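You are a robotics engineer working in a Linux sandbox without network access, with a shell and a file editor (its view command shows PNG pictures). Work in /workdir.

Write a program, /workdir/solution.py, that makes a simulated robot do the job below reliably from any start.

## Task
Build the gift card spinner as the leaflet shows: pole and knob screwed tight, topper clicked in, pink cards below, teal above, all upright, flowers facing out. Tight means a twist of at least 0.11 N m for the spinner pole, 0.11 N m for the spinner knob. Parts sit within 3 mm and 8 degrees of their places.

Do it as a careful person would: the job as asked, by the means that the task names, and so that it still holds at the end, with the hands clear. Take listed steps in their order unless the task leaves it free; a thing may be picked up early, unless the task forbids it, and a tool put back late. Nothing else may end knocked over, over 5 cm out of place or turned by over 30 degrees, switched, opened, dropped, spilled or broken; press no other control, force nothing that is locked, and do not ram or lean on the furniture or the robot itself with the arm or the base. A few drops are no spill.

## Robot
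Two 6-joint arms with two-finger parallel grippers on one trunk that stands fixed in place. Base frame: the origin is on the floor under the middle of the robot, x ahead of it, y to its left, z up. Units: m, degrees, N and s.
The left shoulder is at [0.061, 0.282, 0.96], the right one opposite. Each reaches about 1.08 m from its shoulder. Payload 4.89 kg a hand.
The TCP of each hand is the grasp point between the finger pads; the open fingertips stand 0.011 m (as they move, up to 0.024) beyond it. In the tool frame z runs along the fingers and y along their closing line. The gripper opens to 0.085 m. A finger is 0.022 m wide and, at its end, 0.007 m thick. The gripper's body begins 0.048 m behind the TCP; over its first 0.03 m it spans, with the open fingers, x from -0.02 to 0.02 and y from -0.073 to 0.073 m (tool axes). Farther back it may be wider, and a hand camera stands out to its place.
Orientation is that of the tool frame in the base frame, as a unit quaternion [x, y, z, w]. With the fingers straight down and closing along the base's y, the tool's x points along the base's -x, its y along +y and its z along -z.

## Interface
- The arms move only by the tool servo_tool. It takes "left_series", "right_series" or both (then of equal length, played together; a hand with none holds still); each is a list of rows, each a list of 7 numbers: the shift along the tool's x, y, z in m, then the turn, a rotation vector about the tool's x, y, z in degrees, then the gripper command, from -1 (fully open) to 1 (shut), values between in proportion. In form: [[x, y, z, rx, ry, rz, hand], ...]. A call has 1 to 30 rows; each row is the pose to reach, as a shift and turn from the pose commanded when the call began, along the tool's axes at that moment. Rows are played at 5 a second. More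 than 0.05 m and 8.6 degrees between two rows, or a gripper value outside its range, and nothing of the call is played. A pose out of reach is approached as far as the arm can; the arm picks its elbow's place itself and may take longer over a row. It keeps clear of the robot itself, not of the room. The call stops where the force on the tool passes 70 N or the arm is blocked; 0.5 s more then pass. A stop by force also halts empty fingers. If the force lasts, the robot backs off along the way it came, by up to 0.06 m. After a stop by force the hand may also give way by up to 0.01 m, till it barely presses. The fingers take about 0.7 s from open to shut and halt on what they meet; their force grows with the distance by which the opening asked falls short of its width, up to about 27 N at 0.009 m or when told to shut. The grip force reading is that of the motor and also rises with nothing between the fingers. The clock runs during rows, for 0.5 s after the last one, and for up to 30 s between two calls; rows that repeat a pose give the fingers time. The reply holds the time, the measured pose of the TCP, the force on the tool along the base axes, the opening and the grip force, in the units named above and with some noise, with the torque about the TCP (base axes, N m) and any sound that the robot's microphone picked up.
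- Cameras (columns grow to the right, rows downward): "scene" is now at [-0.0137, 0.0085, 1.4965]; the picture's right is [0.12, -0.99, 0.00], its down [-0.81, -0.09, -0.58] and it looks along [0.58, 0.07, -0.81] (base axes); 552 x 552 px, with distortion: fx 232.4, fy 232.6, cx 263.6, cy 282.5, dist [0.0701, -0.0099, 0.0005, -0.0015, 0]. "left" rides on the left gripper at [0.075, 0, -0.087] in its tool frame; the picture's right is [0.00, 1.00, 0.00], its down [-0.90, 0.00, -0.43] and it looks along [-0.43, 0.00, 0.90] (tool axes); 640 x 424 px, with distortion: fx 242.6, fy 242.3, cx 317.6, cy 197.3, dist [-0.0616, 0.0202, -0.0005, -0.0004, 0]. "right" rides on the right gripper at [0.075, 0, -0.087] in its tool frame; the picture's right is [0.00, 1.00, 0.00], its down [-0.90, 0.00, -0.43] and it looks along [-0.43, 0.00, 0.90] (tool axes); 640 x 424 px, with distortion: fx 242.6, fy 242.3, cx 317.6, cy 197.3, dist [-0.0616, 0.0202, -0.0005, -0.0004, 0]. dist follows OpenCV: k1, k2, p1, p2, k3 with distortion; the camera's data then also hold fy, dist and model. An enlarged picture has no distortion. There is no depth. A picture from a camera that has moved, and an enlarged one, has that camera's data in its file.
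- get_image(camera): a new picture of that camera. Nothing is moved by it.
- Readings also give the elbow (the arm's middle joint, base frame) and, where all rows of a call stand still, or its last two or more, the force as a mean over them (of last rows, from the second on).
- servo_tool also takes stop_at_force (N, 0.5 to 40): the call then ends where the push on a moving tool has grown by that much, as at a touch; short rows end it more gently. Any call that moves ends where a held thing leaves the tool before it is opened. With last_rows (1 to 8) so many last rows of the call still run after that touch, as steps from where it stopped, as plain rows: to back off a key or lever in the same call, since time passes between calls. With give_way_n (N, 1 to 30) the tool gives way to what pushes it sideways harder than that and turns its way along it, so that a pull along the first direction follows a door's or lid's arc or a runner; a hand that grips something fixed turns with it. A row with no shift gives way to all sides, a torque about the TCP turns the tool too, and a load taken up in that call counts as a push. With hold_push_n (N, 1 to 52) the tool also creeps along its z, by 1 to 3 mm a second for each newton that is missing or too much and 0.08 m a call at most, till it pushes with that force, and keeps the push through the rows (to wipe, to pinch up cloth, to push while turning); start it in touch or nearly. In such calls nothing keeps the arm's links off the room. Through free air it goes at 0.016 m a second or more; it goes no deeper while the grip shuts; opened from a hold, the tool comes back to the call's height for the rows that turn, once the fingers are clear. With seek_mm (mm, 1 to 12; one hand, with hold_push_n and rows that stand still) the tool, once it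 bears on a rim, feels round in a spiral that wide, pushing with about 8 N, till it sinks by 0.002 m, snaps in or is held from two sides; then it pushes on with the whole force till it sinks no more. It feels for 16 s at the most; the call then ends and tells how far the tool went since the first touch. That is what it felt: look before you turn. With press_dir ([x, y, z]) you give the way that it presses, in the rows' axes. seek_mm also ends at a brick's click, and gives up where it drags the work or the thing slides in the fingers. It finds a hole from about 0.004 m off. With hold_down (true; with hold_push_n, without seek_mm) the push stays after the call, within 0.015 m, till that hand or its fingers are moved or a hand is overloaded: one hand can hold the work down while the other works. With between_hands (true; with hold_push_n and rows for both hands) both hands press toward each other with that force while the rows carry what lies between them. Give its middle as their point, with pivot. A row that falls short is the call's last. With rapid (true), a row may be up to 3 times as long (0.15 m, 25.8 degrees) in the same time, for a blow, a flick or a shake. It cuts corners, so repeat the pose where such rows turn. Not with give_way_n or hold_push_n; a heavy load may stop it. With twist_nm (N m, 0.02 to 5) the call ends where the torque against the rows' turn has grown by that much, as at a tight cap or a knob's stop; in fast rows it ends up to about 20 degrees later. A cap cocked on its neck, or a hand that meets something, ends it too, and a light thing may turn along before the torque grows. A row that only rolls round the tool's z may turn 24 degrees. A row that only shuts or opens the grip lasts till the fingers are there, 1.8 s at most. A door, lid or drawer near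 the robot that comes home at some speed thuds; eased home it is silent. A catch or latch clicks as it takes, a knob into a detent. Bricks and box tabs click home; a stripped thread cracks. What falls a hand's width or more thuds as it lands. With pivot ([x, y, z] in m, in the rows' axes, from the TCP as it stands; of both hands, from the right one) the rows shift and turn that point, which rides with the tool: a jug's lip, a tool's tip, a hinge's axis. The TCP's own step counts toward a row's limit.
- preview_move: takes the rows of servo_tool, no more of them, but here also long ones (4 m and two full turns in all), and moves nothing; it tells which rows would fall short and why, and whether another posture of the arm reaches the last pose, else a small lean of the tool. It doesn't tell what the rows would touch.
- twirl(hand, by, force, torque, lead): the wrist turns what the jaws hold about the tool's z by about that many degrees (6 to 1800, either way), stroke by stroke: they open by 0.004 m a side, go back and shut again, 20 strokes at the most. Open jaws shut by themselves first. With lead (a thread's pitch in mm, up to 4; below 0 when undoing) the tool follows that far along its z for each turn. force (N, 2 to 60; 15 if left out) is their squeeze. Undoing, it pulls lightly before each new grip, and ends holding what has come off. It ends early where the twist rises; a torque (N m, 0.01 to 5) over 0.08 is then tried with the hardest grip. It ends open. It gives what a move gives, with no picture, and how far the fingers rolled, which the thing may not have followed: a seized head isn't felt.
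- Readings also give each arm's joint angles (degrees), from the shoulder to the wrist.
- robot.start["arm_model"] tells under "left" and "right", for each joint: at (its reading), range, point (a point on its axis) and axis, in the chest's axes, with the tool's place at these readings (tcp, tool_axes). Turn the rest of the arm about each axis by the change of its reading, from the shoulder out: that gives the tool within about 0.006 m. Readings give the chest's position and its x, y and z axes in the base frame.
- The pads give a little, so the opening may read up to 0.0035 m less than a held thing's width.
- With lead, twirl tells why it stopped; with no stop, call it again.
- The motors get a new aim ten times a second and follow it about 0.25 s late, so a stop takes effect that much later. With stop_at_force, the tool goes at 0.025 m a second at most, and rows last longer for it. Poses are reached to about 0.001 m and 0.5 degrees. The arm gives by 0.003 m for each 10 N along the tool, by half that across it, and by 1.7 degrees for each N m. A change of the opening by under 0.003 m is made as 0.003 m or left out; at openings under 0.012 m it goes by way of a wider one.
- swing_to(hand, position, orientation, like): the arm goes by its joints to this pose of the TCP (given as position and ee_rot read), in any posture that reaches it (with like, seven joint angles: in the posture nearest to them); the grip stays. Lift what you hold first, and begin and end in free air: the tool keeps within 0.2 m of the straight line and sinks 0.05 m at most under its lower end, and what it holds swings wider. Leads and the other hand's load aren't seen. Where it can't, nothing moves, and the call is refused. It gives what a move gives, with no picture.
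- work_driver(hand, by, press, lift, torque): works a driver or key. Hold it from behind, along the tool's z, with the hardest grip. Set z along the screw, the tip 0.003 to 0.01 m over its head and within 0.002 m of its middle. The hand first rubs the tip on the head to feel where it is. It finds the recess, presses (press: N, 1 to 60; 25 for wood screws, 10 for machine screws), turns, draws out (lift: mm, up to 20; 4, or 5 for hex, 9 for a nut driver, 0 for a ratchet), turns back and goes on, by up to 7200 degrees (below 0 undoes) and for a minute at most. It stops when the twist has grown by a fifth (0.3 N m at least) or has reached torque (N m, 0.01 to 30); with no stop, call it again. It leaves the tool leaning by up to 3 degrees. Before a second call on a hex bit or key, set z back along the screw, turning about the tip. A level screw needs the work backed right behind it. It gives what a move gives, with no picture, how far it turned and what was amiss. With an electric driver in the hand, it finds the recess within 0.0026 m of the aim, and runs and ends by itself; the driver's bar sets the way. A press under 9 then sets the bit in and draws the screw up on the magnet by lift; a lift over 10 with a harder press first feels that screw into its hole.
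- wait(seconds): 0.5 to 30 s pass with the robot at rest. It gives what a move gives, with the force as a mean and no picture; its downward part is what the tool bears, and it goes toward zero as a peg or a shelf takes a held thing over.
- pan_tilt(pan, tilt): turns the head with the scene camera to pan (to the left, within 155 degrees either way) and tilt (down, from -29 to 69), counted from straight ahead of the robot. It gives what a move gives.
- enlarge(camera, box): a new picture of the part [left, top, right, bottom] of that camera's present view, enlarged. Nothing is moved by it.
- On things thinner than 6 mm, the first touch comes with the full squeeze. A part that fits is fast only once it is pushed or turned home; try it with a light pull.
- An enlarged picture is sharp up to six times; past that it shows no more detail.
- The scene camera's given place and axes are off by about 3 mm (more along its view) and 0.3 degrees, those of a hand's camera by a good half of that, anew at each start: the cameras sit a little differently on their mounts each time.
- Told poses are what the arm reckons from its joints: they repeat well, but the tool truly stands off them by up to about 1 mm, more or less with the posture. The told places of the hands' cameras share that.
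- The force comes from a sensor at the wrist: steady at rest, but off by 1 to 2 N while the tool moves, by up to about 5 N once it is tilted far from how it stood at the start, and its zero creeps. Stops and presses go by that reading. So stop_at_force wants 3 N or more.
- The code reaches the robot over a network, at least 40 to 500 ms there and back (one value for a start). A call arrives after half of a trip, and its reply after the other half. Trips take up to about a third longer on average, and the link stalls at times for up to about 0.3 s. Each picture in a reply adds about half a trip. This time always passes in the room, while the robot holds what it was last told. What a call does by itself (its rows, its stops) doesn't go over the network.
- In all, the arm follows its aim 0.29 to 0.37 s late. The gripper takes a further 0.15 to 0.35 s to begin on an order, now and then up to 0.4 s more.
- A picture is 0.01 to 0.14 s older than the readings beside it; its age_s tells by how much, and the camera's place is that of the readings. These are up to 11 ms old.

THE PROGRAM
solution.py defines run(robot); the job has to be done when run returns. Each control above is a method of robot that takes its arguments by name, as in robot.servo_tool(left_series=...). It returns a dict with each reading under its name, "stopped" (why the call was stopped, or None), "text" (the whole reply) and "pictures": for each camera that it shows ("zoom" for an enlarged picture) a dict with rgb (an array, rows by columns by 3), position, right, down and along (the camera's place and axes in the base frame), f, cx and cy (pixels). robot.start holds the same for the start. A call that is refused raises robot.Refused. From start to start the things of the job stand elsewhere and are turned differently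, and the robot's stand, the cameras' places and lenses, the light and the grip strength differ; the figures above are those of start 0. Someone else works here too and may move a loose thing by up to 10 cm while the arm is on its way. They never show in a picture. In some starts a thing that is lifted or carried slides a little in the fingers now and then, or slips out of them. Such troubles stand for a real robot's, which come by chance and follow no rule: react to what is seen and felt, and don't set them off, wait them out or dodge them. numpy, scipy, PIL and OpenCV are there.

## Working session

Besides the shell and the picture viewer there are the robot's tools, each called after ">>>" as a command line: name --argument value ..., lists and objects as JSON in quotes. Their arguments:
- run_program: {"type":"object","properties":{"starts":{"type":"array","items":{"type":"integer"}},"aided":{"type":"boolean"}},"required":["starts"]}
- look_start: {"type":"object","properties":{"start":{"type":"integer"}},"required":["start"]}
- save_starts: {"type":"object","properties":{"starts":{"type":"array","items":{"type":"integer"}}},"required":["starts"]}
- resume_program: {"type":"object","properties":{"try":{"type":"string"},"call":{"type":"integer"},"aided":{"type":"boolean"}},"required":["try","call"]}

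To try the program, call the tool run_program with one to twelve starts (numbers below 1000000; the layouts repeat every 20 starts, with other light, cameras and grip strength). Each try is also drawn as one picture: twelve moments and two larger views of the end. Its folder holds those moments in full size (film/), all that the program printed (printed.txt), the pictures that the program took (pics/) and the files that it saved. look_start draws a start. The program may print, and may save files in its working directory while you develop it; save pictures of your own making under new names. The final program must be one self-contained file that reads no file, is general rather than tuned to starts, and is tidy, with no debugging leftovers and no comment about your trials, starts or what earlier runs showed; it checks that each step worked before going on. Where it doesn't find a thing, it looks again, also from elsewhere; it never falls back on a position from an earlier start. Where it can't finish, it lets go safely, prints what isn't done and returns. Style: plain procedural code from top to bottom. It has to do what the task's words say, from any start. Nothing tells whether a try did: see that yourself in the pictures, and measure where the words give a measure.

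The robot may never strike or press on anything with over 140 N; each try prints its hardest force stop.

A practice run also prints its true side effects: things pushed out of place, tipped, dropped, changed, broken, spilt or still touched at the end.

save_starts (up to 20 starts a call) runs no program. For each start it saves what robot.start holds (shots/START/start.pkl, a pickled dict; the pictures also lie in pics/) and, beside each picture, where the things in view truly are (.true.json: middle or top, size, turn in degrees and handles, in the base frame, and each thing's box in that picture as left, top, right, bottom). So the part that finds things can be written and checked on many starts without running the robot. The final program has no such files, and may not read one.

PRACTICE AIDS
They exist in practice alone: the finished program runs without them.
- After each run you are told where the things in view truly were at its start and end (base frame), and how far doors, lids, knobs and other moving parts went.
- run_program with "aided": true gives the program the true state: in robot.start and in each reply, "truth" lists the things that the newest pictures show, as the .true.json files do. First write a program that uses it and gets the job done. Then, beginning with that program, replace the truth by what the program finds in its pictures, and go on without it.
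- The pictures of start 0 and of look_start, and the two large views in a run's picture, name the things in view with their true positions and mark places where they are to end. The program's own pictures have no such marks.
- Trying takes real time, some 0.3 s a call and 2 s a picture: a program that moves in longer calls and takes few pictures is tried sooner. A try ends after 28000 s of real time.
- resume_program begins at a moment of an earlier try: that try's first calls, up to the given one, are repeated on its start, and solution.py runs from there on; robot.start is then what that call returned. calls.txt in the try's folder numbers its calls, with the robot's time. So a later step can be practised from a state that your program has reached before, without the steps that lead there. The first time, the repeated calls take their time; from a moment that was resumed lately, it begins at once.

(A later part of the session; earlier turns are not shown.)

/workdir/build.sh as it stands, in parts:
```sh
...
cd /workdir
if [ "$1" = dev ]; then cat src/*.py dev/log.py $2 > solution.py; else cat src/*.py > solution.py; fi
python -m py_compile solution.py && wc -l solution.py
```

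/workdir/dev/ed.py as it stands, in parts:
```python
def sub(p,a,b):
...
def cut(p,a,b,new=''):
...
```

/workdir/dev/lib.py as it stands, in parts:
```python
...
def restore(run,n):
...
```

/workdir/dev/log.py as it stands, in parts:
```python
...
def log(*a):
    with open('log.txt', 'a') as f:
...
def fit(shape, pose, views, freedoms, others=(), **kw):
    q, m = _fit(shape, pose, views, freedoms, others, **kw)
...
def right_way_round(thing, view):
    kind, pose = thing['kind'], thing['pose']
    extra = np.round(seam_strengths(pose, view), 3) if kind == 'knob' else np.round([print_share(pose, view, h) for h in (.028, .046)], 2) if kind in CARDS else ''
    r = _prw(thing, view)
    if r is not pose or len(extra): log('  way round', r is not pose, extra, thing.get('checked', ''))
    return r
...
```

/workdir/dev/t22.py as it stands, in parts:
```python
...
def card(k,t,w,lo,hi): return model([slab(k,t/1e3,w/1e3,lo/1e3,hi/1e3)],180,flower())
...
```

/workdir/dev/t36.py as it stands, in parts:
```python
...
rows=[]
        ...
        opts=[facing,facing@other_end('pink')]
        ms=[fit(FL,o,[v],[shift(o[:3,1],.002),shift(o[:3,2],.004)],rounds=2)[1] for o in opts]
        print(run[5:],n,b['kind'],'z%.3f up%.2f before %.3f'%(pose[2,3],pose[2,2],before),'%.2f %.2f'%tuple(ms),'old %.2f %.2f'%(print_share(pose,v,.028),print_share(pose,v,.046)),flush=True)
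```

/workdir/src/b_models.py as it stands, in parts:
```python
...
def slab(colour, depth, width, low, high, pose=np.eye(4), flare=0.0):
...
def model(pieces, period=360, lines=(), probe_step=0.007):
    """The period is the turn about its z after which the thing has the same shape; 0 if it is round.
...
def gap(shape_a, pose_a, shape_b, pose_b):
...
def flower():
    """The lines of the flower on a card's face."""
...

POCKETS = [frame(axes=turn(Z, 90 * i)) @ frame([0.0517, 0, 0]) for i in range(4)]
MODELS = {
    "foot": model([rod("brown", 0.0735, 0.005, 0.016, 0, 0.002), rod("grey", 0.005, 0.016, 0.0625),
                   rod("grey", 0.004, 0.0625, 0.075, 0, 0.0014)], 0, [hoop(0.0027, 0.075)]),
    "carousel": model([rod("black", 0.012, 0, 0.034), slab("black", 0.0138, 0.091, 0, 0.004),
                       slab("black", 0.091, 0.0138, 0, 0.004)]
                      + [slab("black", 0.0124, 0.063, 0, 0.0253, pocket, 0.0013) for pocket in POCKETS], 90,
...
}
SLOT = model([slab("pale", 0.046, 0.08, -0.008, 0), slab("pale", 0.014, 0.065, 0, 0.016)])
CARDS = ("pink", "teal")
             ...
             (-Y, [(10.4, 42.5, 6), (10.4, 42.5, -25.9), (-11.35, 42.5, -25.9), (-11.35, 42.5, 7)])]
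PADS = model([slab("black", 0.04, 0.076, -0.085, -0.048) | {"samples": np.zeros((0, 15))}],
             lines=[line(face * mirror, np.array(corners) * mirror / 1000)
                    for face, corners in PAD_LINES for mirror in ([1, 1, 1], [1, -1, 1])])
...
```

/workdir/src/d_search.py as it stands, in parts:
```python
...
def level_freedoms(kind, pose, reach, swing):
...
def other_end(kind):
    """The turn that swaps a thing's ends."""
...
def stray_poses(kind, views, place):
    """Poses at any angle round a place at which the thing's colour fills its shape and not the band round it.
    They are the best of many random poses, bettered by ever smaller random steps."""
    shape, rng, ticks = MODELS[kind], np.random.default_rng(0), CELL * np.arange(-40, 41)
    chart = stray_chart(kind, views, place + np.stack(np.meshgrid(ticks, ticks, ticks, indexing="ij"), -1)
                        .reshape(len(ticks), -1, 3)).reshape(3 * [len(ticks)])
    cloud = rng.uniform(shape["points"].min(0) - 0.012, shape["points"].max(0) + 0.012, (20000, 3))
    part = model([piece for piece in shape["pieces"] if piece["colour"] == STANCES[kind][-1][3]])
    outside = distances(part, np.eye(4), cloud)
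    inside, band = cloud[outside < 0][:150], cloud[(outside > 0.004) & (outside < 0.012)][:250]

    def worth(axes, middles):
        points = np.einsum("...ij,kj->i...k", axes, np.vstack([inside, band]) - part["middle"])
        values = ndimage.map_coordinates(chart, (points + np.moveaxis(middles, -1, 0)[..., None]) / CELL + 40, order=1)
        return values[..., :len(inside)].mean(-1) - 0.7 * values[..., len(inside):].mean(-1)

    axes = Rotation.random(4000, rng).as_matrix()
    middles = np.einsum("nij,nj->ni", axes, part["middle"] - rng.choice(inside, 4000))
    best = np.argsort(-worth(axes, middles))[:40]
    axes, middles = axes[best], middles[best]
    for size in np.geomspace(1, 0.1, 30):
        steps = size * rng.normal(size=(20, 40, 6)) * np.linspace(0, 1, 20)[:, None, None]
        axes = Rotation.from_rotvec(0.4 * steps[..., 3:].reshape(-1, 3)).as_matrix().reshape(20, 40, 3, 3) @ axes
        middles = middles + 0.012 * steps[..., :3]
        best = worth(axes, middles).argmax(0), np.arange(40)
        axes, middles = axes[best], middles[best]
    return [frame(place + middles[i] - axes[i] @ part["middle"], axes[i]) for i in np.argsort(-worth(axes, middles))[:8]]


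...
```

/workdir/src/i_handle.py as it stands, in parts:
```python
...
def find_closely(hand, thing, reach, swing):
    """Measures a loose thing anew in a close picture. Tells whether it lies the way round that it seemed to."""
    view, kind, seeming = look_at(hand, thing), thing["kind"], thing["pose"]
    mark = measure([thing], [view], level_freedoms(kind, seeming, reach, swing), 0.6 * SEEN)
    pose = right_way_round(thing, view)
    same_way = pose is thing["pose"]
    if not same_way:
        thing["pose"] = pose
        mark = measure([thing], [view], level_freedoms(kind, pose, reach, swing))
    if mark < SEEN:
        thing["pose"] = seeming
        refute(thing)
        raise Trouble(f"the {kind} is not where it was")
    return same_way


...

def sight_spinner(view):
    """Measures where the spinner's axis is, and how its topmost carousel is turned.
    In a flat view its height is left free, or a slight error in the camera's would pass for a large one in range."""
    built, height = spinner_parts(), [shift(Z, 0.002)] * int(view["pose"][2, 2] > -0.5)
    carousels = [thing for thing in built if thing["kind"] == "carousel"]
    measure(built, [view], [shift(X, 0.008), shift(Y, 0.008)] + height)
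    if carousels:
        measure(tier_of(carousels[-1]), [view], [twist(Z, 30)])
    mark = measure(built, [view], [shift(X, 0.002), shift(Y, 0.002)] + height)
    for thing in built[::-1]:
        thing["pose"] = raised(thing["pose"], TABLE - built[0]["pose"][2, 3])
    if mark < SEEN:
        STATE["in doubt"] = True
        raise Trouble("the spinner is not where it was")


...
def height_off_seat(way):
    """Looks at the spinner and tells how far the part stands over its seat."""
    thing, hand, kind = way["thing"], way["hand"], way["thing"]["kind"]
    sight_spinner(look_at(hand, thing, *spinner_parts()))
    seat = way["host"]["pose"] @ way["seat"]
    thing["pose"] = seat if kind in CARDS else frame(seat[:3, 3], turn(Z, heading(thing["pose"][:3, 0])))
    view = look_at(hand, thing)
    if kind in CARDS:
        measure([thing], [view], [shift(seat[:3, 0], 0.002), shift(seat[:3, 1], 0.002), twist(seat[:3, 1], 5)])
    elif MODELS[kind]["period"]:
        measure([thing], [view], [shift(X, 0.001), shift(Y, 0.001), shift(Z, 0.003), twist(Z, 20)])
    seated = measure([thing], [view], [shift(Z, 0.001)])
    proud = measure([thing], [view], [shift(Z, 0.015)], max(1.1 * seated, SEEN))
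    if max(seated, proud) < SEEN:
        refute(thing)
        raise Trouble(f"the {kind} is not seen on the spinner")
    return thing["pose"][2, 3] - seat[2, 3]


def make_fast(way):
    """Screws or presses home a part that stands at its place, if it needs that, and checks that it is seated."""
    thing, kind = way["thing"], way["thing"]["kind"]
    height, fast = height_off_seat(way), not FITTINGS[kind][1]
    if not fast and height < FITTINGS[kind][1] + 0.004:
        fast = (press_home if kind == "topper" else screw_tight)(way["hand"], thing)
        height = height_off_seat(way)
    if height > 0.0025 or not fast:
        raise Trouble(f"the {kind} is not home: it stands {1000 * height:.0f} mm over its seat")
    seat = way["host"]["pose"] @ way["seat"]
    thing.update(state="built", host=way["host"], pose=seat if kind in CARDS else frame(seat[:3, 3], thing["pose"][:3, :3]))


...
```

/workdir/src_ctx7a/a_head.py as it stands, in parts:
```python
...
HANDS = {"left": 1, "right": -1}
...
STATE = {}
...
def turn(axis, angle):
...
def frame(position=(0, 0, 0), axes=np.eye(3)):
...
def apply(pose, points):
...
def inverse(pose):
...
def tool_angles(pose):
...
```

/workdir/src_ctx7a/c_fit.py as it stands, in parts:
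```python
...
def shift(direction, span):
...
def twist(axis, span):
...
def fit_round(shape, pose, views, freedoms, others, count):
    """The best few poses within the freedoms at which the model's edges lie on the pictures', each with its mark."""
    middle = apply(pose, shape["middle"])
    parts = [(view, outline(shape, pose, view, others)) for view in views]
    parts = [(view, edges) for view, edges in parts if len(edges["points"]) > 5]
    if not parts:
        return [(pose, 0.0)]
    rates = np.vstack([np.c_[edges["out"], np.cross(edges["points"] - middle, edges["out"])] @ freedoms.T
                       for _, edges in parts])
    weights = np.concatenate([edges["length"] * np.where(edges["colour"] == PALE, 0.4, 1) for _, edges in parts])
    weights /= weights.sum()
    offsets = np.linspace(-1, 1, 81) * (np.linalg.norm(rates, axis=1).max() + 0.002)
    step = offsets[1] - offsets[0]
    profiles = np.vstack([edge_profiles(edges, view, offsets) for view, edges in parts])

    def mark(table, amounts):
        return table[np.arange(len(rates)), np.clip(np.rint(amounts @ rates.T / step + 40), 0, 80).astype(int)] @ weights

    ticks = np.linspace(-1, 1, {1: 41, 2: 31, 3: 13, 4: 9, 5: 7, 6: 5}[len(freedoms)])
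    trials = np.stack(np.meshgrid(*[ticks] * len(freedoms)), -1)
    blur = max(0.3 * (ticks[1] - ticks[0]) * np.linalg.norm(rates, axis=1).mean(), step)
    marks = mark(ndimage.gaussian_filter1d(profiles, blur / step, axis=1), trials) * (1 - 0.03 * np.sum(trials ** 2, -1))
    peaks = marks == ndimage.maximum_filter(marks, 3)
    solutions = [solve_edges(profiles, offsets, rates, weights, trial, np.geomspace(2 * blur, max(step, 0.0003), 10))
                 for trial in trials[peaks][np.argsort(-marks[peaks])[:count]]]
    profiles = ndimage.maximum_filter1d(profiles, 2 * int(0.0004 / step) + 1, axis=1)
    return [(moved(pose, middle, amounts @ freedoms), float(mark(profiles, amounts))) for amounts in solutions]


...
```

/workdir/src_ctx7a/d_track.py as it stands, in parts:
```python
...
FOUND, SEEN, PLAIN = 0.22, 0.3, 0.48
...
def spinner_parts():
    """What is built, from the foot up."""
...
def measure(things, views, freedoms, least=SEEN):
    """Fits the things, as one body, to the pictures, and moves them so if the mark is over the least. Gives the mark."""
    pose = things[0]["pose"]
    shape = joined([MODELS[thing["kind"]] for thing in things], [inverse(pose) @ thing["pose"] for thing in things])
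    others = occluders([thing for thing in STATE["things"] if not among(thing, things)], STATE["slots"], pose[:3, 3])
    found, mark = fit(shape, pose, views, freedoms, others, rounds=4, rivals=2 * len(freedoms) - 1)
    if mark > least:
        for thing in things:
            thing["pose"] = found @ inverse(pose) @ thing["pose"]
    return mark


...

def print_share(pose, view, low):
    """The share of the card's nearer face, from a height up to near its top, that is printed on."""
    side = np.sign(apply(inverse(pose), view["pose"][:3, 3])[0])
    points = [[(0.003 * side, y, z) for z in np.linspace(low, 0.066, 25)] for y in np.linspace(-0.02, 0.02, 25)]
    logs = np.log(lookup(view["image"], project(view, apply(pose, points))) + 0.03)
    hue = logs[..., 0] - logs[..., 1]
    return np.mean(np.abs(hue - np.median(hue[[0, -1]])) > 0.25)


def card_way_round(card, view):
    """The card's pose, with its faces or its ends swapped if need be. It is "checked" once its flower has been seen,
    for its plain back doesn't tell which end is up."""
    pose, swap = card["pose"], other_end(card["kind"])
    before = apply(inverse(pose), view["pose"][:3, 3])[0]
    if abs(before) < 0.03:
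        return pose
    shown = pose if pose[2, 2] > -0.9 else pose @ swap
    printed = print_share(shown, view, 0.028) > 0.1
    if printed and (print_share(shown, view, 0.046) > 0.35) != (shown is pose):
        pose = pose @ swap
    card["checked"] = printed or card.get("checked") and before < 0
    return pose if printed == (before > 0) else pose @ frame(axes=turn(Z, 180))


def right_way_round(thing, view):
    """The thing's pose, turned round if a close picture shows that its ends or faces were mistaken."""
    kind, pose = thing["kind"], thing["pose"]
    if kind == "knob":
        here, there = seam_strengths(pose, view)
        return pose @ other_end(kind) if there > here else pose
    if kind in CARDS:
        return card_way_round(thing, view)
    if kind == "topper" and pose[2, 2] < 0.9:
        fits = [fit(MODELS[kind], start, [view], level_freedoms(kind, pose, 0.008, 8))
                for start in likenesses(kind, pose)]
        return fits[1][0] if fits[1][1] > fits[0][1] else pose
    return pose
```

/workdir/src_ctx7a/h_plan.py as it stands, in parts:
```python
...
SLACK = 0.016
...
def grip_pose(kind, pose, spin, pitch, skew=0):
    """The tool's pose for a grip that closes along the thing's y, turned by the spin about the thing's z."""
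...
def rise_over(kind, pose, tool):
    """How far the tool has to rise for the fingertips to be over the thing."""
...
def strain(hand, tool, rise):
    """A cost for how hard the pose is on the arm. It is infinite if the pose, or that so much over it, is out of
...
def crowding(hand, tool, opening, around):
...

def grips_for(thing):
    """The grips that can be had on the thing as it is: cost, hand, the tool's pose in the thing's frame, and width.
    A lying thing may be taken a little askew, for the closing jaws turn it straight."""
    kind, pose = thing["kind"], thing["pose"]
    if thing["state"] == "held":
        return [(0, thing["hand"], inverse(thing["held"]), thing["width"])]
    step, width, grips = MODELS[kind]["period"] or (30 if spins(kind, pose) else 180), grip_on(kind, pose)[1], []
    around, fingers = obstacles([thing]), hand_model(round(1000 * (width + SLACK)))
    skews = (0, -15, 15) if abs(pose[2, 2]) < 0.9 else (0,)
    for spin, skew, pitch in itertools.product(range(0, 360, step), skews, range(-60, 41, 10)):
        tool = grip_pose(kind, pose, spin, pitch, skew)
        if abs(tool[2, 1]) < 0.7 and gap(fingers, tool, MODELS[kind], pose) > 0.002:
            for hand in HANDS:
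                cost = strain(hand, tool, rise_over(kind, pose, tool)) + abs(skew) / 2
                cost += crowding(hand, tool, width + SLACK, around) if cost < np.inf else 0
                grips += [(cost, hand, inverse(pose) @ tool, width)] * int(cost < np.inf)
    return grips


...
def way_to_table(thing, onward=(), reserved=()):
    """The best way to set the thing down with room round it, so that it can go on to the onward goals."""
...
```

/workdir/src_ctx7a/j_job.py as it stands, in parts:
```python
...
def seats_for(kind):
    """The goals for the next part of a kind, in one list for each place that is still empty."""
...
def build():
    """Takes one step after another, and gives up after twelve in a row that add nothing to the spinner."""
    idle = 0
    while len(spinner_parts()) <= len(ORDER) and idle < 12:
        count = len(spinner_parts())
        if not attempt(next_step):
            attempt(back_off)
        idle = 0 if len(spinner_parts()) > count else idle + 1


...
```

```bash
cd /workdir; export OMP_NUM_THREADS=1 OPENBLAS_NUM_THREADS=1; sed -i 's/shift(o\[:3,1\],.002),shift(o\[:3,2\],.004)\],rounds=2)/shift(o[:3,0],.005),shift(o[:3,1],.003),shift(o[:3,2],.008)],rounds=3,rivals=2)/' dev/t36.py; python3 dev/t36.py runs/018_start6[0-2] > /tmp/a.txt & python3 dev/t36.py runs/018_start6[3-7] runs/017_start48 > /tmp/b.txt; wait; cat /tmp/a.txt /tmp/b.txt > /tmp/c.txt;  awk '{m=($8>$9)?$8:$9; if (m<0.49 || $9>0.37 || $4!="z0.748") print}' /tmp/c.txt | head -60
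```

```text
018_start60 455 teal z0.748 up1.00 before 0.072 0.55 0.39 old 0.50 0.64
018_start60 474 teal z0.748 up1.00 before 0.074 0.55 0.38 old 0.49 0.63
018_start60 495 teal z0.748 up1.00 before 0.075 0.55 0.38 old 0.50 0.64
018_start60 553 teal z0.743 up0.00 before -0.109 0.20 0.18 old 0.71 0.77
018_start60 586 teal z0.743 up0.00 before -0.109 0.25 0.18 old 0.72 0.78
018_start60 619 teal z0.743 up0.00 before -0.109 0.35 0.19 old 0.72 0.77
018_start60 651 teal z0.743 up0.00 before -0.142 0.47 0.14 old 0.82 0.88
018_start60 684 teal z0.743 up0.00 before -0.109 0.32 0.18 old 0.72 0.81
018_start60 717 teal z0.743 up0.00 before -0.142 0.37 0.12 old 0.64 0.88
018_start60 750 teal z0.743 up0.00 before -0.107 0.54 0.18 old 0.63 0.79
018_start60 753 teal z0.743 up0.00 before 0.106 0.54 0.18 old 0.63 0.75
018_start60 773 teal z0.743 up0.00 before 0.054 0.33 0.29 old 0.00 0.00
018_start60 776 teal z0.743 up0.00 before -0.053 0.36 0.30 old 0.00 0.00
018_start60 793 teal z0.748 up1.00 before 0.076 0.13 0.30 old 0.00 0.00
018_start61 476 teal z0.740 up1.00 before 0.100 0.55 0.20 old 0.49 0.64
018_start61 498 teal z0.768 up0.00 before -0.088 0.24 0.54 old 0.27 0.10
018_start61 531 teal z0.743 up0.00 before -0.123 0.07 0.11 old 0.01 0.00
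018_start61 548 teal z0.743 up0.00 before -0.151 0.10 0.08 old 0.00 0.00
018_start61 566 teal z0.748 up1.00 before 0.076 0.29 0.54 old 0.48 0.13
018_start61 569 teal z0.824 up-1.00 before -0.047 0.37 0.36 old 0.11 0.17
018_start61 592 teal z0.743 up0.00 before -0.147 0.10 0.11 old 0.00 0.00
018_start61 613 teal z0.748 up1.00 before -0.074 0.17 0.30 old 0.00 0.00
018_start62 242 pink z0.771 up0.23 before 0.077 0.11 0.23 old 0.02 0.00
018_start62 286 pink z0.769 up0.15 before -0.118 0.11 0.13 old 0.00 0.00
018_start62 304 pink z0.743 up0.00 before -0.151 0.12 0.10 old 0.00 0.00
018_start62 321 pink z0.748 up1.00 before 0.093 0.26 0.53 old 0.27 0.14
018_start62 325 pink z0.824 up-1.00 before -0.114 0.21 0.13 old 0.12 0.20
018_start62 342 pink z0.743 up0.00 before -0.151 0.14 0.10 old 0.00 0.00
018_start62 359 pink z0.748 up1.00 before -0.057 0.23 0.36 old 0.00 0.00
018_start62 460 teal z0.748 up1.00 before 0.056 0.55 0.41 old 0.51 0.65
018_start62 504 teal z0.748 up1.00 before 0.073 0.55 0.38 old 0.50 0.66
018_start62 529 teal z0.748 up1.00 before 0.077 0.55 0.39 old 0.49 0.64
018_start62 568 teal z0.743 up0.00 before -0.153 0.11 0.11 old 0.00 0.00
018_start62 593 teal z0.748 up1.00 before 0.076 0.06 0.06 old 0.05 0.99
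018_start62 597 teal z0.748 up1.00 before 0.084 0.35 0.25 old 0.37 0.46
018_start62 638 teal z0.748 up0.54 before 0.146 0.07 0.22 old 0.00 0.00
018_start62 665 teal z0.748 up1.00 before 0.076 0.26 0.22 old 0.63 0.58
018_start63 308 pink z0.740 up1.00 before 0.075 0.14 0.24 old 0.00 0.00
018_start63 314 pink z0.740 up1.00 before 0.089 0.53 0.28 old 0.43 0.54
018_start63 356 pink z0.740 up1.00 before 0.089 0.11 0.19 old 0.00 0.00
018_start63 360 pink z0.740 up1.00 before 0.089 0.53 0.28 old 0.43 0.54
018_start63 546 teal z0.748 up1.00 before 0.075 0.55 0.40 old 0.52 0.65
018_start65 315 teal z0.748 up1.00 before 0.072 0.55 0.38 old 0.61 0.67
018_start65 356 teal z0.748 up1.00 before 0.074 0.55 0.38 old 0.47 0.61
018_start65 377 teal z0.748 up1.00 before 0.072 0.55 0.38 old 0.48 0.62
018_start65 397 teal z0.748 up1.00 before 0.073 0.55 0.39 old 0.48 0.63
018_start65 417 teal z0.748 up1.00 before -0.099 0.22 0.21 old 0.50 0.45
018_start65 420 teal z0.748 up1.00 before 0.104 0.26 0.22 old 0.53 0.40
018_start65 460 teal z0.740 up1.00 before 0.074 0.25 0.55 old 0.28 0.13
018_start65 466 teal z0.816 up-1.00 before 0.110 0.55 0.19 old 0.50 0.64
018_start65 484 teal z0.743 up0.00 before 0.053 0.51 0.32 old 0.61 0.44
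018_start66 200 pink z0.740 up1.00 before 0.089 0.53 0.26 old 0.45 0.60
018_start66 362 teal z0.748 up1.00 before 0.056 0.54 0.39 old 0.48 0.63
018_start66 403 teal z0.748 up1.00 before 0.072 0.55 0.38 old 0.48 0.62
018_start66 424 teal z0.748 up1.00 before 0.073 0.55 0.38 old 0.47 0.62
018_start66 443 teal z0.748 up1.00 before 0.072 0.55 0.38 old 0.48 0.64
018_start66 464 teal z0.743 up0.00 before -0.119 0.11 0.08 old 0.00 0.00
018_start66 480 teal z0.743 up0.00 before -0.145 0.11 0.09 old 0.00 0.00
018_start66 497 teal z0.748 up1.00 before 0.072 0.29 0.52 old 0.29 0.12
018_start66 502 teal z0.824 up-1.00 before 0.044 0.50 0.43 old 0.57 0.80
```

```bash
cd /workdir; export OMP_NUM_THREADS=1 OPENBLAS_NUM_THREADS=1; python3 - <<'E'
exec(open('/workdir/dev/ed.py').read())
cut('src/d_track.py','def print_share(','def right_way_round(','''def card_way_round(card, view):
    """The card's pose, with its faces or its ends swapped if need be. It is "checked" once its flower has been seen,
    for its plain back doesn't tell which end is up."""
    pose = card["pose"]
    before = apply(inverse(pose), view["pose"][:3, 3])[0]
    if card.get("checked") or abs(before) < 0.03:
        return pose
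    front, back = (pose, pose @ frame(axes=turn(Z, 180)))[::int(np.sign(before))]
    ends = [front, front @ other_end(card["kind"])]
    marks = [fit(FLOWER, end, [view], [shift(end[:3, 1], 0.002), shift(end[:3, 2], 0.004)], rounds=2)[1] for end in ends]
    card["checked"] = max(marks) > 0.4
    return ends[np.argmax(marks)] if card["checked"] else back


''')
sub('src/b_models.py','''SLOT = model(''','''FLOWER = model([slab("pink", 0.0053, 0.0551, 0.0003, 0.076) | NO_EDGES], lines=flower())
SLOT = model(''')
sub('src/b_models.py','''POCKETS = [''','''NO_EDGES = {"samples": np.zeros((0, 15))}
POCKETS = [''')
sub('src/b_models.py','''| {"samples": np.zeros((0, 15))}],
             lines=''','''| NO_EDGES],
             lines=''')
sub('src/i_handle.py','''        thing["pose"] = pose
        mark = measure([thing], [view], level_freedoms(kind, pose, reach, swing))
    if mark < SEEN:''','''        thing.update(pose=pose, swaps=thing.get("swaps", 0) + 1)
        mark = measure([thing], [view], level_freedoms(kind, pose, reach, swing))
    if mark < SEEN or thing.get("swaps", 0) > 4:''')
sub('src/i_handle.py','''def sight_spinner(view):
    """Measures where the spinner's axis is, and how its topmost carousel is turned.
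    In a flat view its height is left free, or a slight error in the camera's would pass for a large one in range."""
    built, height = spinner_parts(), [shift(Z, 0.002)] * int(view["pose"][2, 2] > -0.5)
''','''def height_freedom(view):
    """In a flat view a thing's height is left free, or a slight error in it would pass for a large one in range."""
    return [shift(Z, 0.0025)] if view["pose"][2, 2] > -0.5 else []


def sight_spinner(view):
    """Measures where the spinner's axis is, and how its topmost carousel is turned."""
    built, height = spinner_parts(), height_freedom(view)
''')
sub('src/i_handle.py','''shift(Z, 0.003), twist(Z, 20)])''','''twist(Z, 20)] + height_freedom(view))''')
sub('src/h_plan.py','''    for spin, skew, pitch in itertools.product(range(0, 360, step), skews, range(-60, 41, 10)):
        tool = grip_pose(kind, pose, spin, pitch, skew)
        if abs(tool[2, 1]) < 0.7 and gap(fingers, tool, MODELS[kind], pose) > 0.002:
            for hand in HANDS:
                cost = strain(hand, tool, rise_over(kind, pose, tool)) + abs(skew) / 2
                cost += crowding(hand, tool, width + SLACK, around) if cost < np.inf else 0
                grips += [(cost, hand, inverse(pose) @ tool, width)] * int(cost < np.inf)
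    return grips
''','''    for spin, skew, pitch in itertools.product(range(0, 360, step), skews, range(-60, 41, 10)):
        tool = grip_pose(kind, pose @ other_end(kind) if at_foot else pose, spin, pitch, skew)
        if abs(tool[2, 1]) < 0.7 and gap(fingers, tool, MODELS[kind], pose) > 0.002:
            for hand in HANDS:
                cost = strain(hand, tool, rise_over(kind, pose, tool)) + abs(skew) / 2
                cost += crowding(hand, tool, width + SLACK, around) if cost < np.inf else 0
                grips += [(cost, hand, inverse(pose) @ tool, width)] * int(cost < np.inf)
    return grips if grips or at_foot or kind not in CARDS or abs(pose[2, 2]) > 0.5 else grips_for(thing, True)
''')
sub('src/h_plan.py','''def grips_for(thing):
    """The grips that can be had on the thing as it is: cost, hand, the tool's pose in the thing's frame, and width.
    A lying thing may be taken a little askew, for the closing jaws turn it straight."""''','''def grips_for(thing, at_foot=False):
    """The grips that can be had on the thing as it is: cost, hand, the tool's pose in the thing's frame, and width.
    A lying thing may be taken a little askew, for the closing jaws turn it straight, and a lying card at its foot
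    if its head is hemmed in."""''')
sub('src/j_job.py','''gives up after twelve in a row''','''gives up after two dozen in a row''')
sub('src/j_job.py','idle < 12','idle < 24')
sub('dev/log.py','''np.round([print_share(pose, view, h) for h in (.028, .046)], 2) if kind''','''0 if kind''')
E
sed -n 78,90p dev/log.py | cut -c1-260; sed -n 30,45p dev/sim.py | cut -c1-200; cat > dev/t37.py <<'E'
exec(open('/workdir/dev/lib.py').read())
restore('018_start60',522)
STATE['things'].append(t:={'kind':'teal','state':'loose','pose':frame([0.7628,-0.0947,0.7430],turn(Z,90)@turn(Y,90))})
g=grips_for(t); print(len(g),[(round(c,1),h,tool_angles(t['pose']@x)) for c,h,x,w in sorted(g,key=lambda g:g[0])[:3]])
t0=time.time(); w=way_to_table(t,sum(seats_for('teal'),[])); print(w['cost'],w.get('seat'),time.time()-t0)
E
ls runs/018_start60/s5*.pkl; python3 dev/t37.py
```

```text
    t = way['thing']
    log('CARRY', t['kind'], t['state'], way['hand'], brief(t['pose'] @ way['grip']), '->', 'SPINNER' if way['host'] else 'table', brief(way['tool']), 'cost %.1f' % way['cost'])
    return _carry(way)
_prw = right_way_round
def right_way_round(thing, view):
    kind, pose = thing['kind'], thing['pose']
    extra = np.round(seam_strengths(pose, view), 3) if kind == 'knob' else 0 if kind in CARDS else ''
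    r = _prw(thing, view)
    if r is not pose or len(extra): log('  way round', r is not pose, extra, thing.get('checked', ''))
    return r
_take_stock = take_stock
def take_stock():
    _pickle.dump({k: ({a: b for a, b in v.items() if a != 'pictures'} if k == 'reading' else v) for k, v in STATE.items() if k not in ('robot', 'variants')}, open('s%03d.pkl' % _LOG['n'], 'wb'))
    return {'tool':tool_of(h)}
def measure(*a): return 1
_hos=height_off_seat
def height_off_seat(way): _hos(way); return 0
def right_way_round(t,v):
    if t['kind'] in CARDS and apply(inverse(t['pose']),(v['tool']@STATE[[h for h in HANDS if np.allclose(tool_of(h),v['tool'])][0]]['mount'])[:3,3])[0]>.03: t['checked']=True
    return t['pose']
def take_stock():
    if STATE['things']: return
    cards=[]
    for t in layout(N):
        k=NAMES.get(t['name'])
        if k=='card': cards.append(tpose(t))
        elif k and k!='holder': STATE['things'].append(dict(kind=k,pose=tpose(t),state='loose'))
    rng=np.random.default_rng(N)
    for side in(1,-1):
runs/018_start60/s509.pkl
runs/018_start60/s523.pkl
runs/018_start60/s556.pkl
runs/018_start60/s589.pklTraceback (most recent call last):
  File "/workdir/dev/t37.py", line 2, in <module>
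    restore('018_start60',522)
    ~~~~~~~^^^^^^^^^^^^^^^^^^^
  File "<string>", line 69, in restore
FileNotFoundError: [Errno 2] No such file or directory: '/workdir/runs/018_start60/s522.pkl'
```

```bash
cd /workdir; export OMP_NUM_THREADS=1 OPENBLAS_NUM_THREADS=1; sed -i "s/else 0 if kind in CARDS else ''/else '-' if kind in CARDS else ''/" dev/log.py; sed -i 's/,522)/,523)/' dev/t37.py; python3 dev/t37.py; for s in 61 62 63 64 65 66; do echo == $s; grep -E "TROUBLE|DROP|STRAY|DRAG|END" runs/018_start$s/log.txt | cut -c1-190; done
```

```text
33 [(np.float64(0.9), 'right', (np.float64(90.0), np.float64(9.999999999999996))), (np.float64(1.0), 'right', (np.float64(90.0), np.float64(7.016709298534876e-15))), (np.float64(1.3), 'right', (np.float64(90.0), np.float64(20.00000000000001)))]
23.15678540744189 [[ 0.      0.866   0.5     0.6739]
 [-0.      0.5    -0.866  -0.141 ]
 [-1.      0.      0.      0.743 ]
 [ 0.      0.      0.      1.    ]] 14.085996150970459
== 61
[76 182s] DROP ring (0.5694 0.1930 0.8686 y-3.5 p-0.1) axis [0.684 0.078]
[77 184s] TROUBLE next_step drop
[352 1037s] TROUBLE next_step the left hand was stopped: stopped in row 10 (left hand): the held thing left the tool; the commanded pose is now the measured one
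[431 1209s] DROP teal (0.7364 -0.0608 1.0102 y45.1 p-0.4) axis [0.6839 0.0777]
[432 1211s] TROUBLE next_step drop
[470 1296s]   STRAY teal [464, 466, 468, 470] [ 0.783 -0.111  0.768] [([0.8, -0.12, 0.768], 89, 0.6), ([0.8, -0.121, 0.768], 89, 0.6)] true {((0.8, -0.121, 0.768), 90)}
[492 1354s] DRAG teal (0.8259 -0.1484 0.7682 x43.1 t90.0/133) 2.7 right (0.8000 -0.1204 0.8043 y0.0 p0.0) [-0.07  0.    0.  ]
[642 1718s] DROP topper (0.6512 0.0130 1.0414 y27.1 p11.1) axis [0.6847 0.0772]
[643 1720s] TROUBLE next_step drop
[702 1852s] END built 15 real 1939
== 62
[156 512s] DROP pink (0.7386 -0.0904 0.8948 y78.2 p10.0) axis [0.7276 0.0147]
[157 514s] TROUBLE next_step drop
[195 605s]   STRAY pink [189, 191, 193, 195] [ 0.729 -0.12   0.768] [([0.742, -0.134, 0.78], 76, 0.6), ([0.742, -0.135, 0.779], 76, 0.6)] true {((0.742, -0.135, 0.779), 77)}
[236 705s] DRAG pink (0.7099 -0.1157 0.7706 x79.6 t76.7/-30) 4.8 right (0.7419 -0.1344 0.8067 y90.0 p0.0) [0.07 0.   0.  ]
[280 827s]   STRAY pink [274, 276, 278, 280] [ 0.774 -0.147  0.768] [([0.748, -0.143, 0.775], 81, 0.64), ([0.748, -0.143, 0.775], 81, 0.64)] true {((0.748, -0.143, 0.775), 98)}
[535 1650s] DROP teal (0.7673 0.1038 1.0698 y72.9 p0.1) axis [0.7277 0.0155]
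[536 1652s] TROUBLE next_step drop
[597 1808s] TROUBLE next_step the teal is not where it was
[635 1897s]   STRAY teal [629, 631, 633, 635] [ 0.684 -0.255  0.768] [([0.685, -0.26, 0.768], 57, 0.65), ([0.685, -0.26, 0.769], 58, 0.64)] true {((0.685, -0.26, 0.769), 58)}
[704 2084s] DROP topper (0.7284 -0.1022 1.0408 y-20.3 p-6.3) axis [0.7284 0.0148]
[705 2085s] TROUBLE next_step drop
[767 2240s] END built 15 real 2347
== 63
[132 328s] DROP pole (0.7477 -0.1076 0.9285 y14.9 p-0.2) axis [ 0.7292 -0.0121]
[133 330s] TROUBLE next_step drop
[172 428s]   STRAY pole [166, 168, 170, 172] [0.972 0.186 0.912] [([0.964, 0.164, 0.959], 149, 0.21), ([0.964, 0.164, 0.959], 148, 0.21)] true set()
[252 739s] DROP pink (0.7096 -0.1583 0.9241 y13.2 p10.1) axis [ 0.7292 -0.0126]
[253 740s] TROUBLE next_step drop
[321 914s] DROP pink (0.7323 -0.1348 0.8940 y54.0 p10.0) axis [ 0.7288 -0.0116]
[322 916s] TROUBLE next_step drop
[380 1064s] TROUBLE next_step the carousel is not where it was
[592 1730s] END built 15 real 1673
== 64
[221 555s] DROP carousel (0.7054 0.0851 0.9963 y-1.6 p0.3) axis [ 0.7019 -0.0569]
[222 557s] TROUBLE next_step drop
[323 804s] DROP knob (0.7294 0.1044 0.9926 y-0.2 p-0.3) axis [ 0.7027 -0.0585]
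[324 805s] TROUBLE next_step drop
[492 1304s] DROP topper (0.7180 -0.1413 1.0420 y-21.3 p6.8) axis [ 0.7022 -0.0581]
[493 1306s] TROUBLE next_step drop
[532 1388s]   STRAY topper [526, 528, 530, 532] [0.99  0.024 0.864] [([0.965, 0.028, 0.888], 41, 0.15), ([0.98, 0.03, 0.89], 128, 0.14)] true set()
[532 1388s] DRAG topper (0.9363 -0.4686 0.7485 x-148.6 t96.0/31) inf
[532 1388s] TROUBLE next_step no hand gets at the topper
[569 1464s]   STRAY topper [563, 565, 567, 569] [ 0.963 -0.462  0.76 ] [([0.969, -0.444, 0.755], 63, 0.61), ([0.969, -0.444, 0.755], 63, 0.61)] true {((0.97, -0.444, 0.754), 63)}
[600 1533s] END built 15 real 1709
== 65
[248 635s] DROP knob (0.6155 -0.2599 0.9921 y3.8 p-0.0) axis [ 0.5771 -0.1134]
[249 636s] TROUBLE next_step drop
[322 966s] DROP teal (0.6206 -0.0408 1.0098 y-127.9 p-0.0) axis [ 0.5772 -0.1135]
[323 967s] TROUBLE next_step drop
[427 1185s] DROP teal (0.6187 -0.0552 1.0685 y-87.5 p19.8) axis [ 0.5763 -0.1141]
[428 1187s] TROUBLE next_step drop
[552 1470s] END built 15 real 1692
== 66
[146 468s] DROP pink (0.7168 0.1847 0.8949 y-65.0 p10.0) axis [0.7092 0.0402]
[147 470s] TROUBLE next_step drop
[265 745s] DROP carousel (0.6692 -0.0436 0.9960 y11.3 p0.1) axis [0.7092 0.0421]
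[266 747s] TROUBLE next_step drop
[369 1164s] DROP teal (0.7414 -0.0208 1.0099 y147.6 p-9.9) axis [0.7103 0.0424]
[370 1166s] TROUBLE next_step drop
[579 1693s] END built 15 real 1757
```

```bash
cd /workdir; cat build.sh; ./build.sh; awk 'length>120{print FILENAME": "FNR": "length}' src/*.py; python3 -m pyflakes solution.py 2>&1 | head; python3 - <<'E'
import ast,re,collections
s=open('/workdir/solution.py').read(); t=ast.parse(s)
names=[n.name for n in t.body if isinstance(n,ast.FunctionDef)]+[x.id for n in t.body if isinstance(n,ast.Assign) for tg in n.targets for x in ast.walk(tg) if isinstance(x,ast.Name)]
for n in names:
    c=len(re.findall(r'\b'+n+r'\b',s))
    if c<2: print('unused',n)
print(len(s.splitlines()),len(s))
E
cat src/e_reach.py
```

```text
#!/bin/sh
# build.sh            -> final solution.py
# build.sh dev [file] -> with logging (and another run())
cd /workdir
if [ "$1" = dev ]; then cat src/*.py dev/log.py $2 > solution.py; else cat src/*.py > solution.py; fi
python -m py_compile solution.py && wc -l solution.py
1790 solution.py
src/c_fit.py: 128: 121
src/c_fit.py: 133: 121
src/d_search.py: 231: 121
src/d_track.py: 36: 121
src/d_track.py: 66: 121
src/i_handle.py: 251: 124
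python3.13: No module named pyflakes
unused run
1790 89493
# ---------------------------------------------------------------- reach and clearance

MOST_STRETCH, MOST_ROLL, ROOM = 0.811, 171, 0.02


def arm_base(hand):
    return np.array([0.06, 0.42 * HANDS[hand], 0.96])


def arm_shape(hand, tool):
    """For a pose of the tool: points along the forearm and wrist, the arm's stretch, and the wrist's roll."""
    side, wrist = HANDS[hand], tool[:3, 3] - 0.242 * tool[:3, 2]
    swing = np.degrees(np.arcsin(0.131 / max(apart(wrist, arm_base(hand)), 0.14)))
    across = turn(Z, heading(wrist - arm_base(hand)) + side * swing) @ Y
    link = np.cross(tool[:3, 2], across)
    link /= np.linalg.norm(link)
    shoulder, knuckle = arm_base(hand) - 0.131 * side * across, wrist - 0.1 * link
    stretch = np.linalg.norm(knuckle - shoulder)
    chord, share = (knuckle - shoulder) / stretch, (0.425 ** 2 - 0.392 ** 2 + stretch ** 2) / (2 * stretch)
    elbow = shoulder + share * chord + np.sqrt(max(0.425 ** 2 - share ** 2, 0)) * np.cross(chord, across)
    offset = 0.124 * side * across
    points = np.vstack([np.linspace(elbow, knuckle, 9) + offset, knuckle + offset / 2, knuckle, wrist])
    return points, stretch, np.degrees(np.arctan2(link @ tool[:3, 1], -link @ tool[:3, 0]))


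def reaches(hand, tool, spare=0.0):
    _, stretch, roll = arm_shape(hand, tool)
    return 0.2 < stretch < MOST_STRETCH - spare and abs(roll) < MOST_ROLL - 600 * spare


def within_reach(hand, tool, spare=0.005):
    """The pose, drawn toward the arm's base as far as it has to be."""
    tool = tool.copy()
    for _ in range(60):
        if arm_shape(hand, tool)[1] > MOST_STRETCH - spare:
            tool[:3, 3] -= turn(Z, heading(tool[:3, 3] - arm_base(hand))) @ (0.005 * X)
    return tool


def obstacles(but=()):
    return (STATE["boards"] + [(SLOT, slot) for slot in STATE["slots"]]
            + [(MODELS[thing["kind"]], thing["pose"]) for thing in STATE["things"]
               if thing["state"] != "held" and not among(thing, but)])


def clearance(hand, tool, opening, around, load=None):
    """The least gap between the obstacles and the arm, the hand and its load (a shape and its pose in the tool)."""
    arm = arm_shape(hand, tool)[0]
    bodies = [(hand_model(round(opening * 1000)), tool)] + ([(load[0], tool @ load[1])] if load else [])
    gaps = [arm[:, 2].min() - 0.058 - TABLE]
    for shape, pose in around:
        gaps += [gap(*body, shape, pose) for body in bodies]
        if np.linalg.norm(arm - apply(pose, shape["middle"]), axis=1).min() < shape["radius"] + 0.09:
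            gaps.append(distances(shape, pose, arm).min() - 0.052)
    return min(gaps)


def height_over_table(shape, pose):
    return apply(pose, shape["probes"])[:, 2].min() - TABLE


def between(hand, start, end, step=0.045, swing=8.0):
    """Poses from one to another that set out and arrive gently; the wrist turns the way that its range allows."""
    yaws = [tool_angles(pose)[0] for pose in (start, end)]
    roll = arm_shape(hand, start)[2] - arm_shape(hand, end)[2]
    yaw = roll + wrap(yaws[1] - yaws[0] - roll)
    rest = Rotation.from_matrix(start[:3, :3].T @ turn(Z, -yaw) @ end[:3, :3]).as_rotvec()
    way = end[:3, 3] - start[:3, 3]
    rows = max(np.linalg.norm(way) / step, (abs(yaw) + np.degrees(np.linalg.norm(rest))) / swing)
    count = int(1.3 * rows) + 1
    shares = np.arange(1, count + 1) / count
    shares -= 0.29 * np.sin(2 * np.pi * shares) / (2 * np.pi)
    return [frame(start[:3, 3] + share * way, turn(Z, share * yaw) @ start[:3, :3] @ cv2.Rodrigues(share * rest)[0])
            for share in shares]


def route(hand, start, goal, opening, load):
    """Poses that lead to the goal: straight if there is room, else up, across as low as there is room, and down.
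    On the way across the fingers point straight down if they have to."""
    around, shape = obstacles(), hand_model(round(opening * 1000))

    def free(stops, margin, floor=0.04):
        return all(arm_shape(hand, pose)[1] < MOST_STRETCH + 0.003
                   and clearance(hand, pose, opening, around, load) > margin
                   and min(height_over_table(shape, pose), height_over_table(load[0], pose @ load[1]) if load else 1)
                   > floor for leg in itertools.pairwise(stops) for pose in between(hand, *leg, 0.02, 10))

    if free([start, goal], ROOM):
        return between(hand, start, goal)
    margins = [min(most, 0.6 * clearance(hand, pose, opening, around, load) - 0.002)
               for pose, most in ((start, 0.001), (goal, ROOM))]
    for height in np.arange(max(start[2, 3], goal[2, 3]), 1.25, 0.015):
        up, down = (within_reach(hand, frame([*pose[:2, 3], height], pose[:3, :3]), 0.002) for pose in (start, goal))
        upright = [within_reach(hand, tool_pose(pose[:3, 3], tool_angles(pose)[0]), 0.002) for pose in (up, down)]
        for across in ([up, down], [up, *upright, down]):
            if free(across, ROOM) and free([start, up], margins[0], -1) and free([down, goal], margins[1], -1):
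                return (between(hand, start, up, 0.03) + [up]
                        + [pose for leg in itertools.pairwise(across) for pose in between(hand, *leg)]
                        + [down] + between(hand, down, goal, 0.025))
    STATE[hand]["dead ends"].append(goal)
    raise Trouble(f"the {hand} hand finds no free way")
```

```bash
cd /workdir; export OMP_NUM_THREADS=1 OPENBLAS_NUM_THREADS=1; python3 - <<'E'
exec(open('/workdir/dev/ed.py').read())
sub('src/c_fit.py','''        return table[np.arange(len(rates)), np.clip(np.rint(amounts @ rates.T / step + 40), 0, 80).astype(int)] @ weights
''','''        columns = np.clip(np.rint(amounts @ rates.T / step + 40), 0, 80).astype(int)
        return table[np.arange(len(rates)), columns] @ weights
''')
sub('src/c_fit.py','''    marks = mark(ndimage.gaussian_filter1d(profiles, blur / step, axis=1), trials) * (1 - 0.03 * np.sum(trials ** 2, -1))
''','''    marks = mark(ndimage.gaussian_filter1d(profiles, blur / step, axis=1), trials)
    marks *= 1 - 0.03 * np.sum(trials ** 2, -1)
''')
sub('src/d_search.py','''    return [frame(place + middles[i] - axes[i] @ part["middle"], axes[i]) for i in np.argsort(-worth(axes, middles))[:8]]
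''','''    best = np.argsort(-worth(axes, middles))[:8]
    return [frame(place + middles[i] - axes[i] @ part["middle"], axes[i]) for i in best]
''')
sub('src/d_track.py','''"""Fits the things, as one body, to the pictures, and moves them so if the mark is over the least. Gives the mark."""''','''"""Fits the things, as one body, to the pictures. Gives the mark, and moves them if it is over the least."""''')
sub('src/d_track.py','''    marks = [fit(FLOWER, end, [view], [shift(end[:3, 1], 0.002), shift(end[:3, 2], 0.004)], rounds=2)[1] for end in ends]
''','''    freedoms = [shift(pose[:3, 1], 0.002), shift(pose[:3, 2], 0.004)]
    marks = [fit(FLOWER, end, [view], freedoms, rounds=2)[1] for end in ends]
''')
sub('src/i_handle.py','''    thing.update(state="built", host=way["host"], pose=seat if kind in CARDS else frame(seat[:3, 3], thing["pose"][:3, :3]))
''','''    pose = seat if kind in CARDS else frame(seat[:3, 3], thing["pose"][:3, :3])
    thing.update(state="built", host=way["host"], pose=pose)
''')
E
awk 'length>120{print FILENAME": "FNR": "length}' src/*.py; timeout 500 python3 dev/sim.py 0 5 2>&1 | tail -5; cp -r src src_ctx7b; grep -n MOST_TROUBLES dev/*.py | head -3; ./build.sh dev
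```

```text
  File "/workdir/src/i_handle.py", line 85, in height_freedom
    return [shift(Z, 0.0025)] if view["pose"][2, 2] > -0.5 else []
                                 ~~~~^^^^^^^^
KeyError: 'pose'
   start 5 {'ring': 1} sim 22 cpu 1
dev/drops.py:4:MOST_TROUBLES = 12
dev/log.py:98:            if _LOG['troubles'] > MOST_TROUBLES: raise RuntimeError('dev: too many troubles')
dev/log.py:113:MOST_TROUBLES = 7
1914 solution.py
```

```bash
cd /workdir; export OMP_NUM_THREADS=1 OPENBLAS_NUM_THREADS=1; sed -i "s/return {'tool':tool_of(h)}/return {'tool':tool_of(h),'pose':tool_of(h)@STATE[h]['mount']}/" dev/sim.py; timeout 500 python3 dev/sim.py 0 5 2>&1 | tail -5; ./build.sh dev
```

```text
The spinner is built.
   start 0 {'foot': 1, 'ring': 1, 'caro': 2, 'pole': 1, 'pink': 4, 'knob': 2, 'teal': 4, 'topp': 2} sim 847 cpu 13
The spinner is built.
   start 5 {'ring': 1, 'caro': 2, 'pole': 1, 'pink': 4, 'knob': 3, 'teal': 4, 'topp': 2} sim 869 cpu 30
1914 solution.py
```

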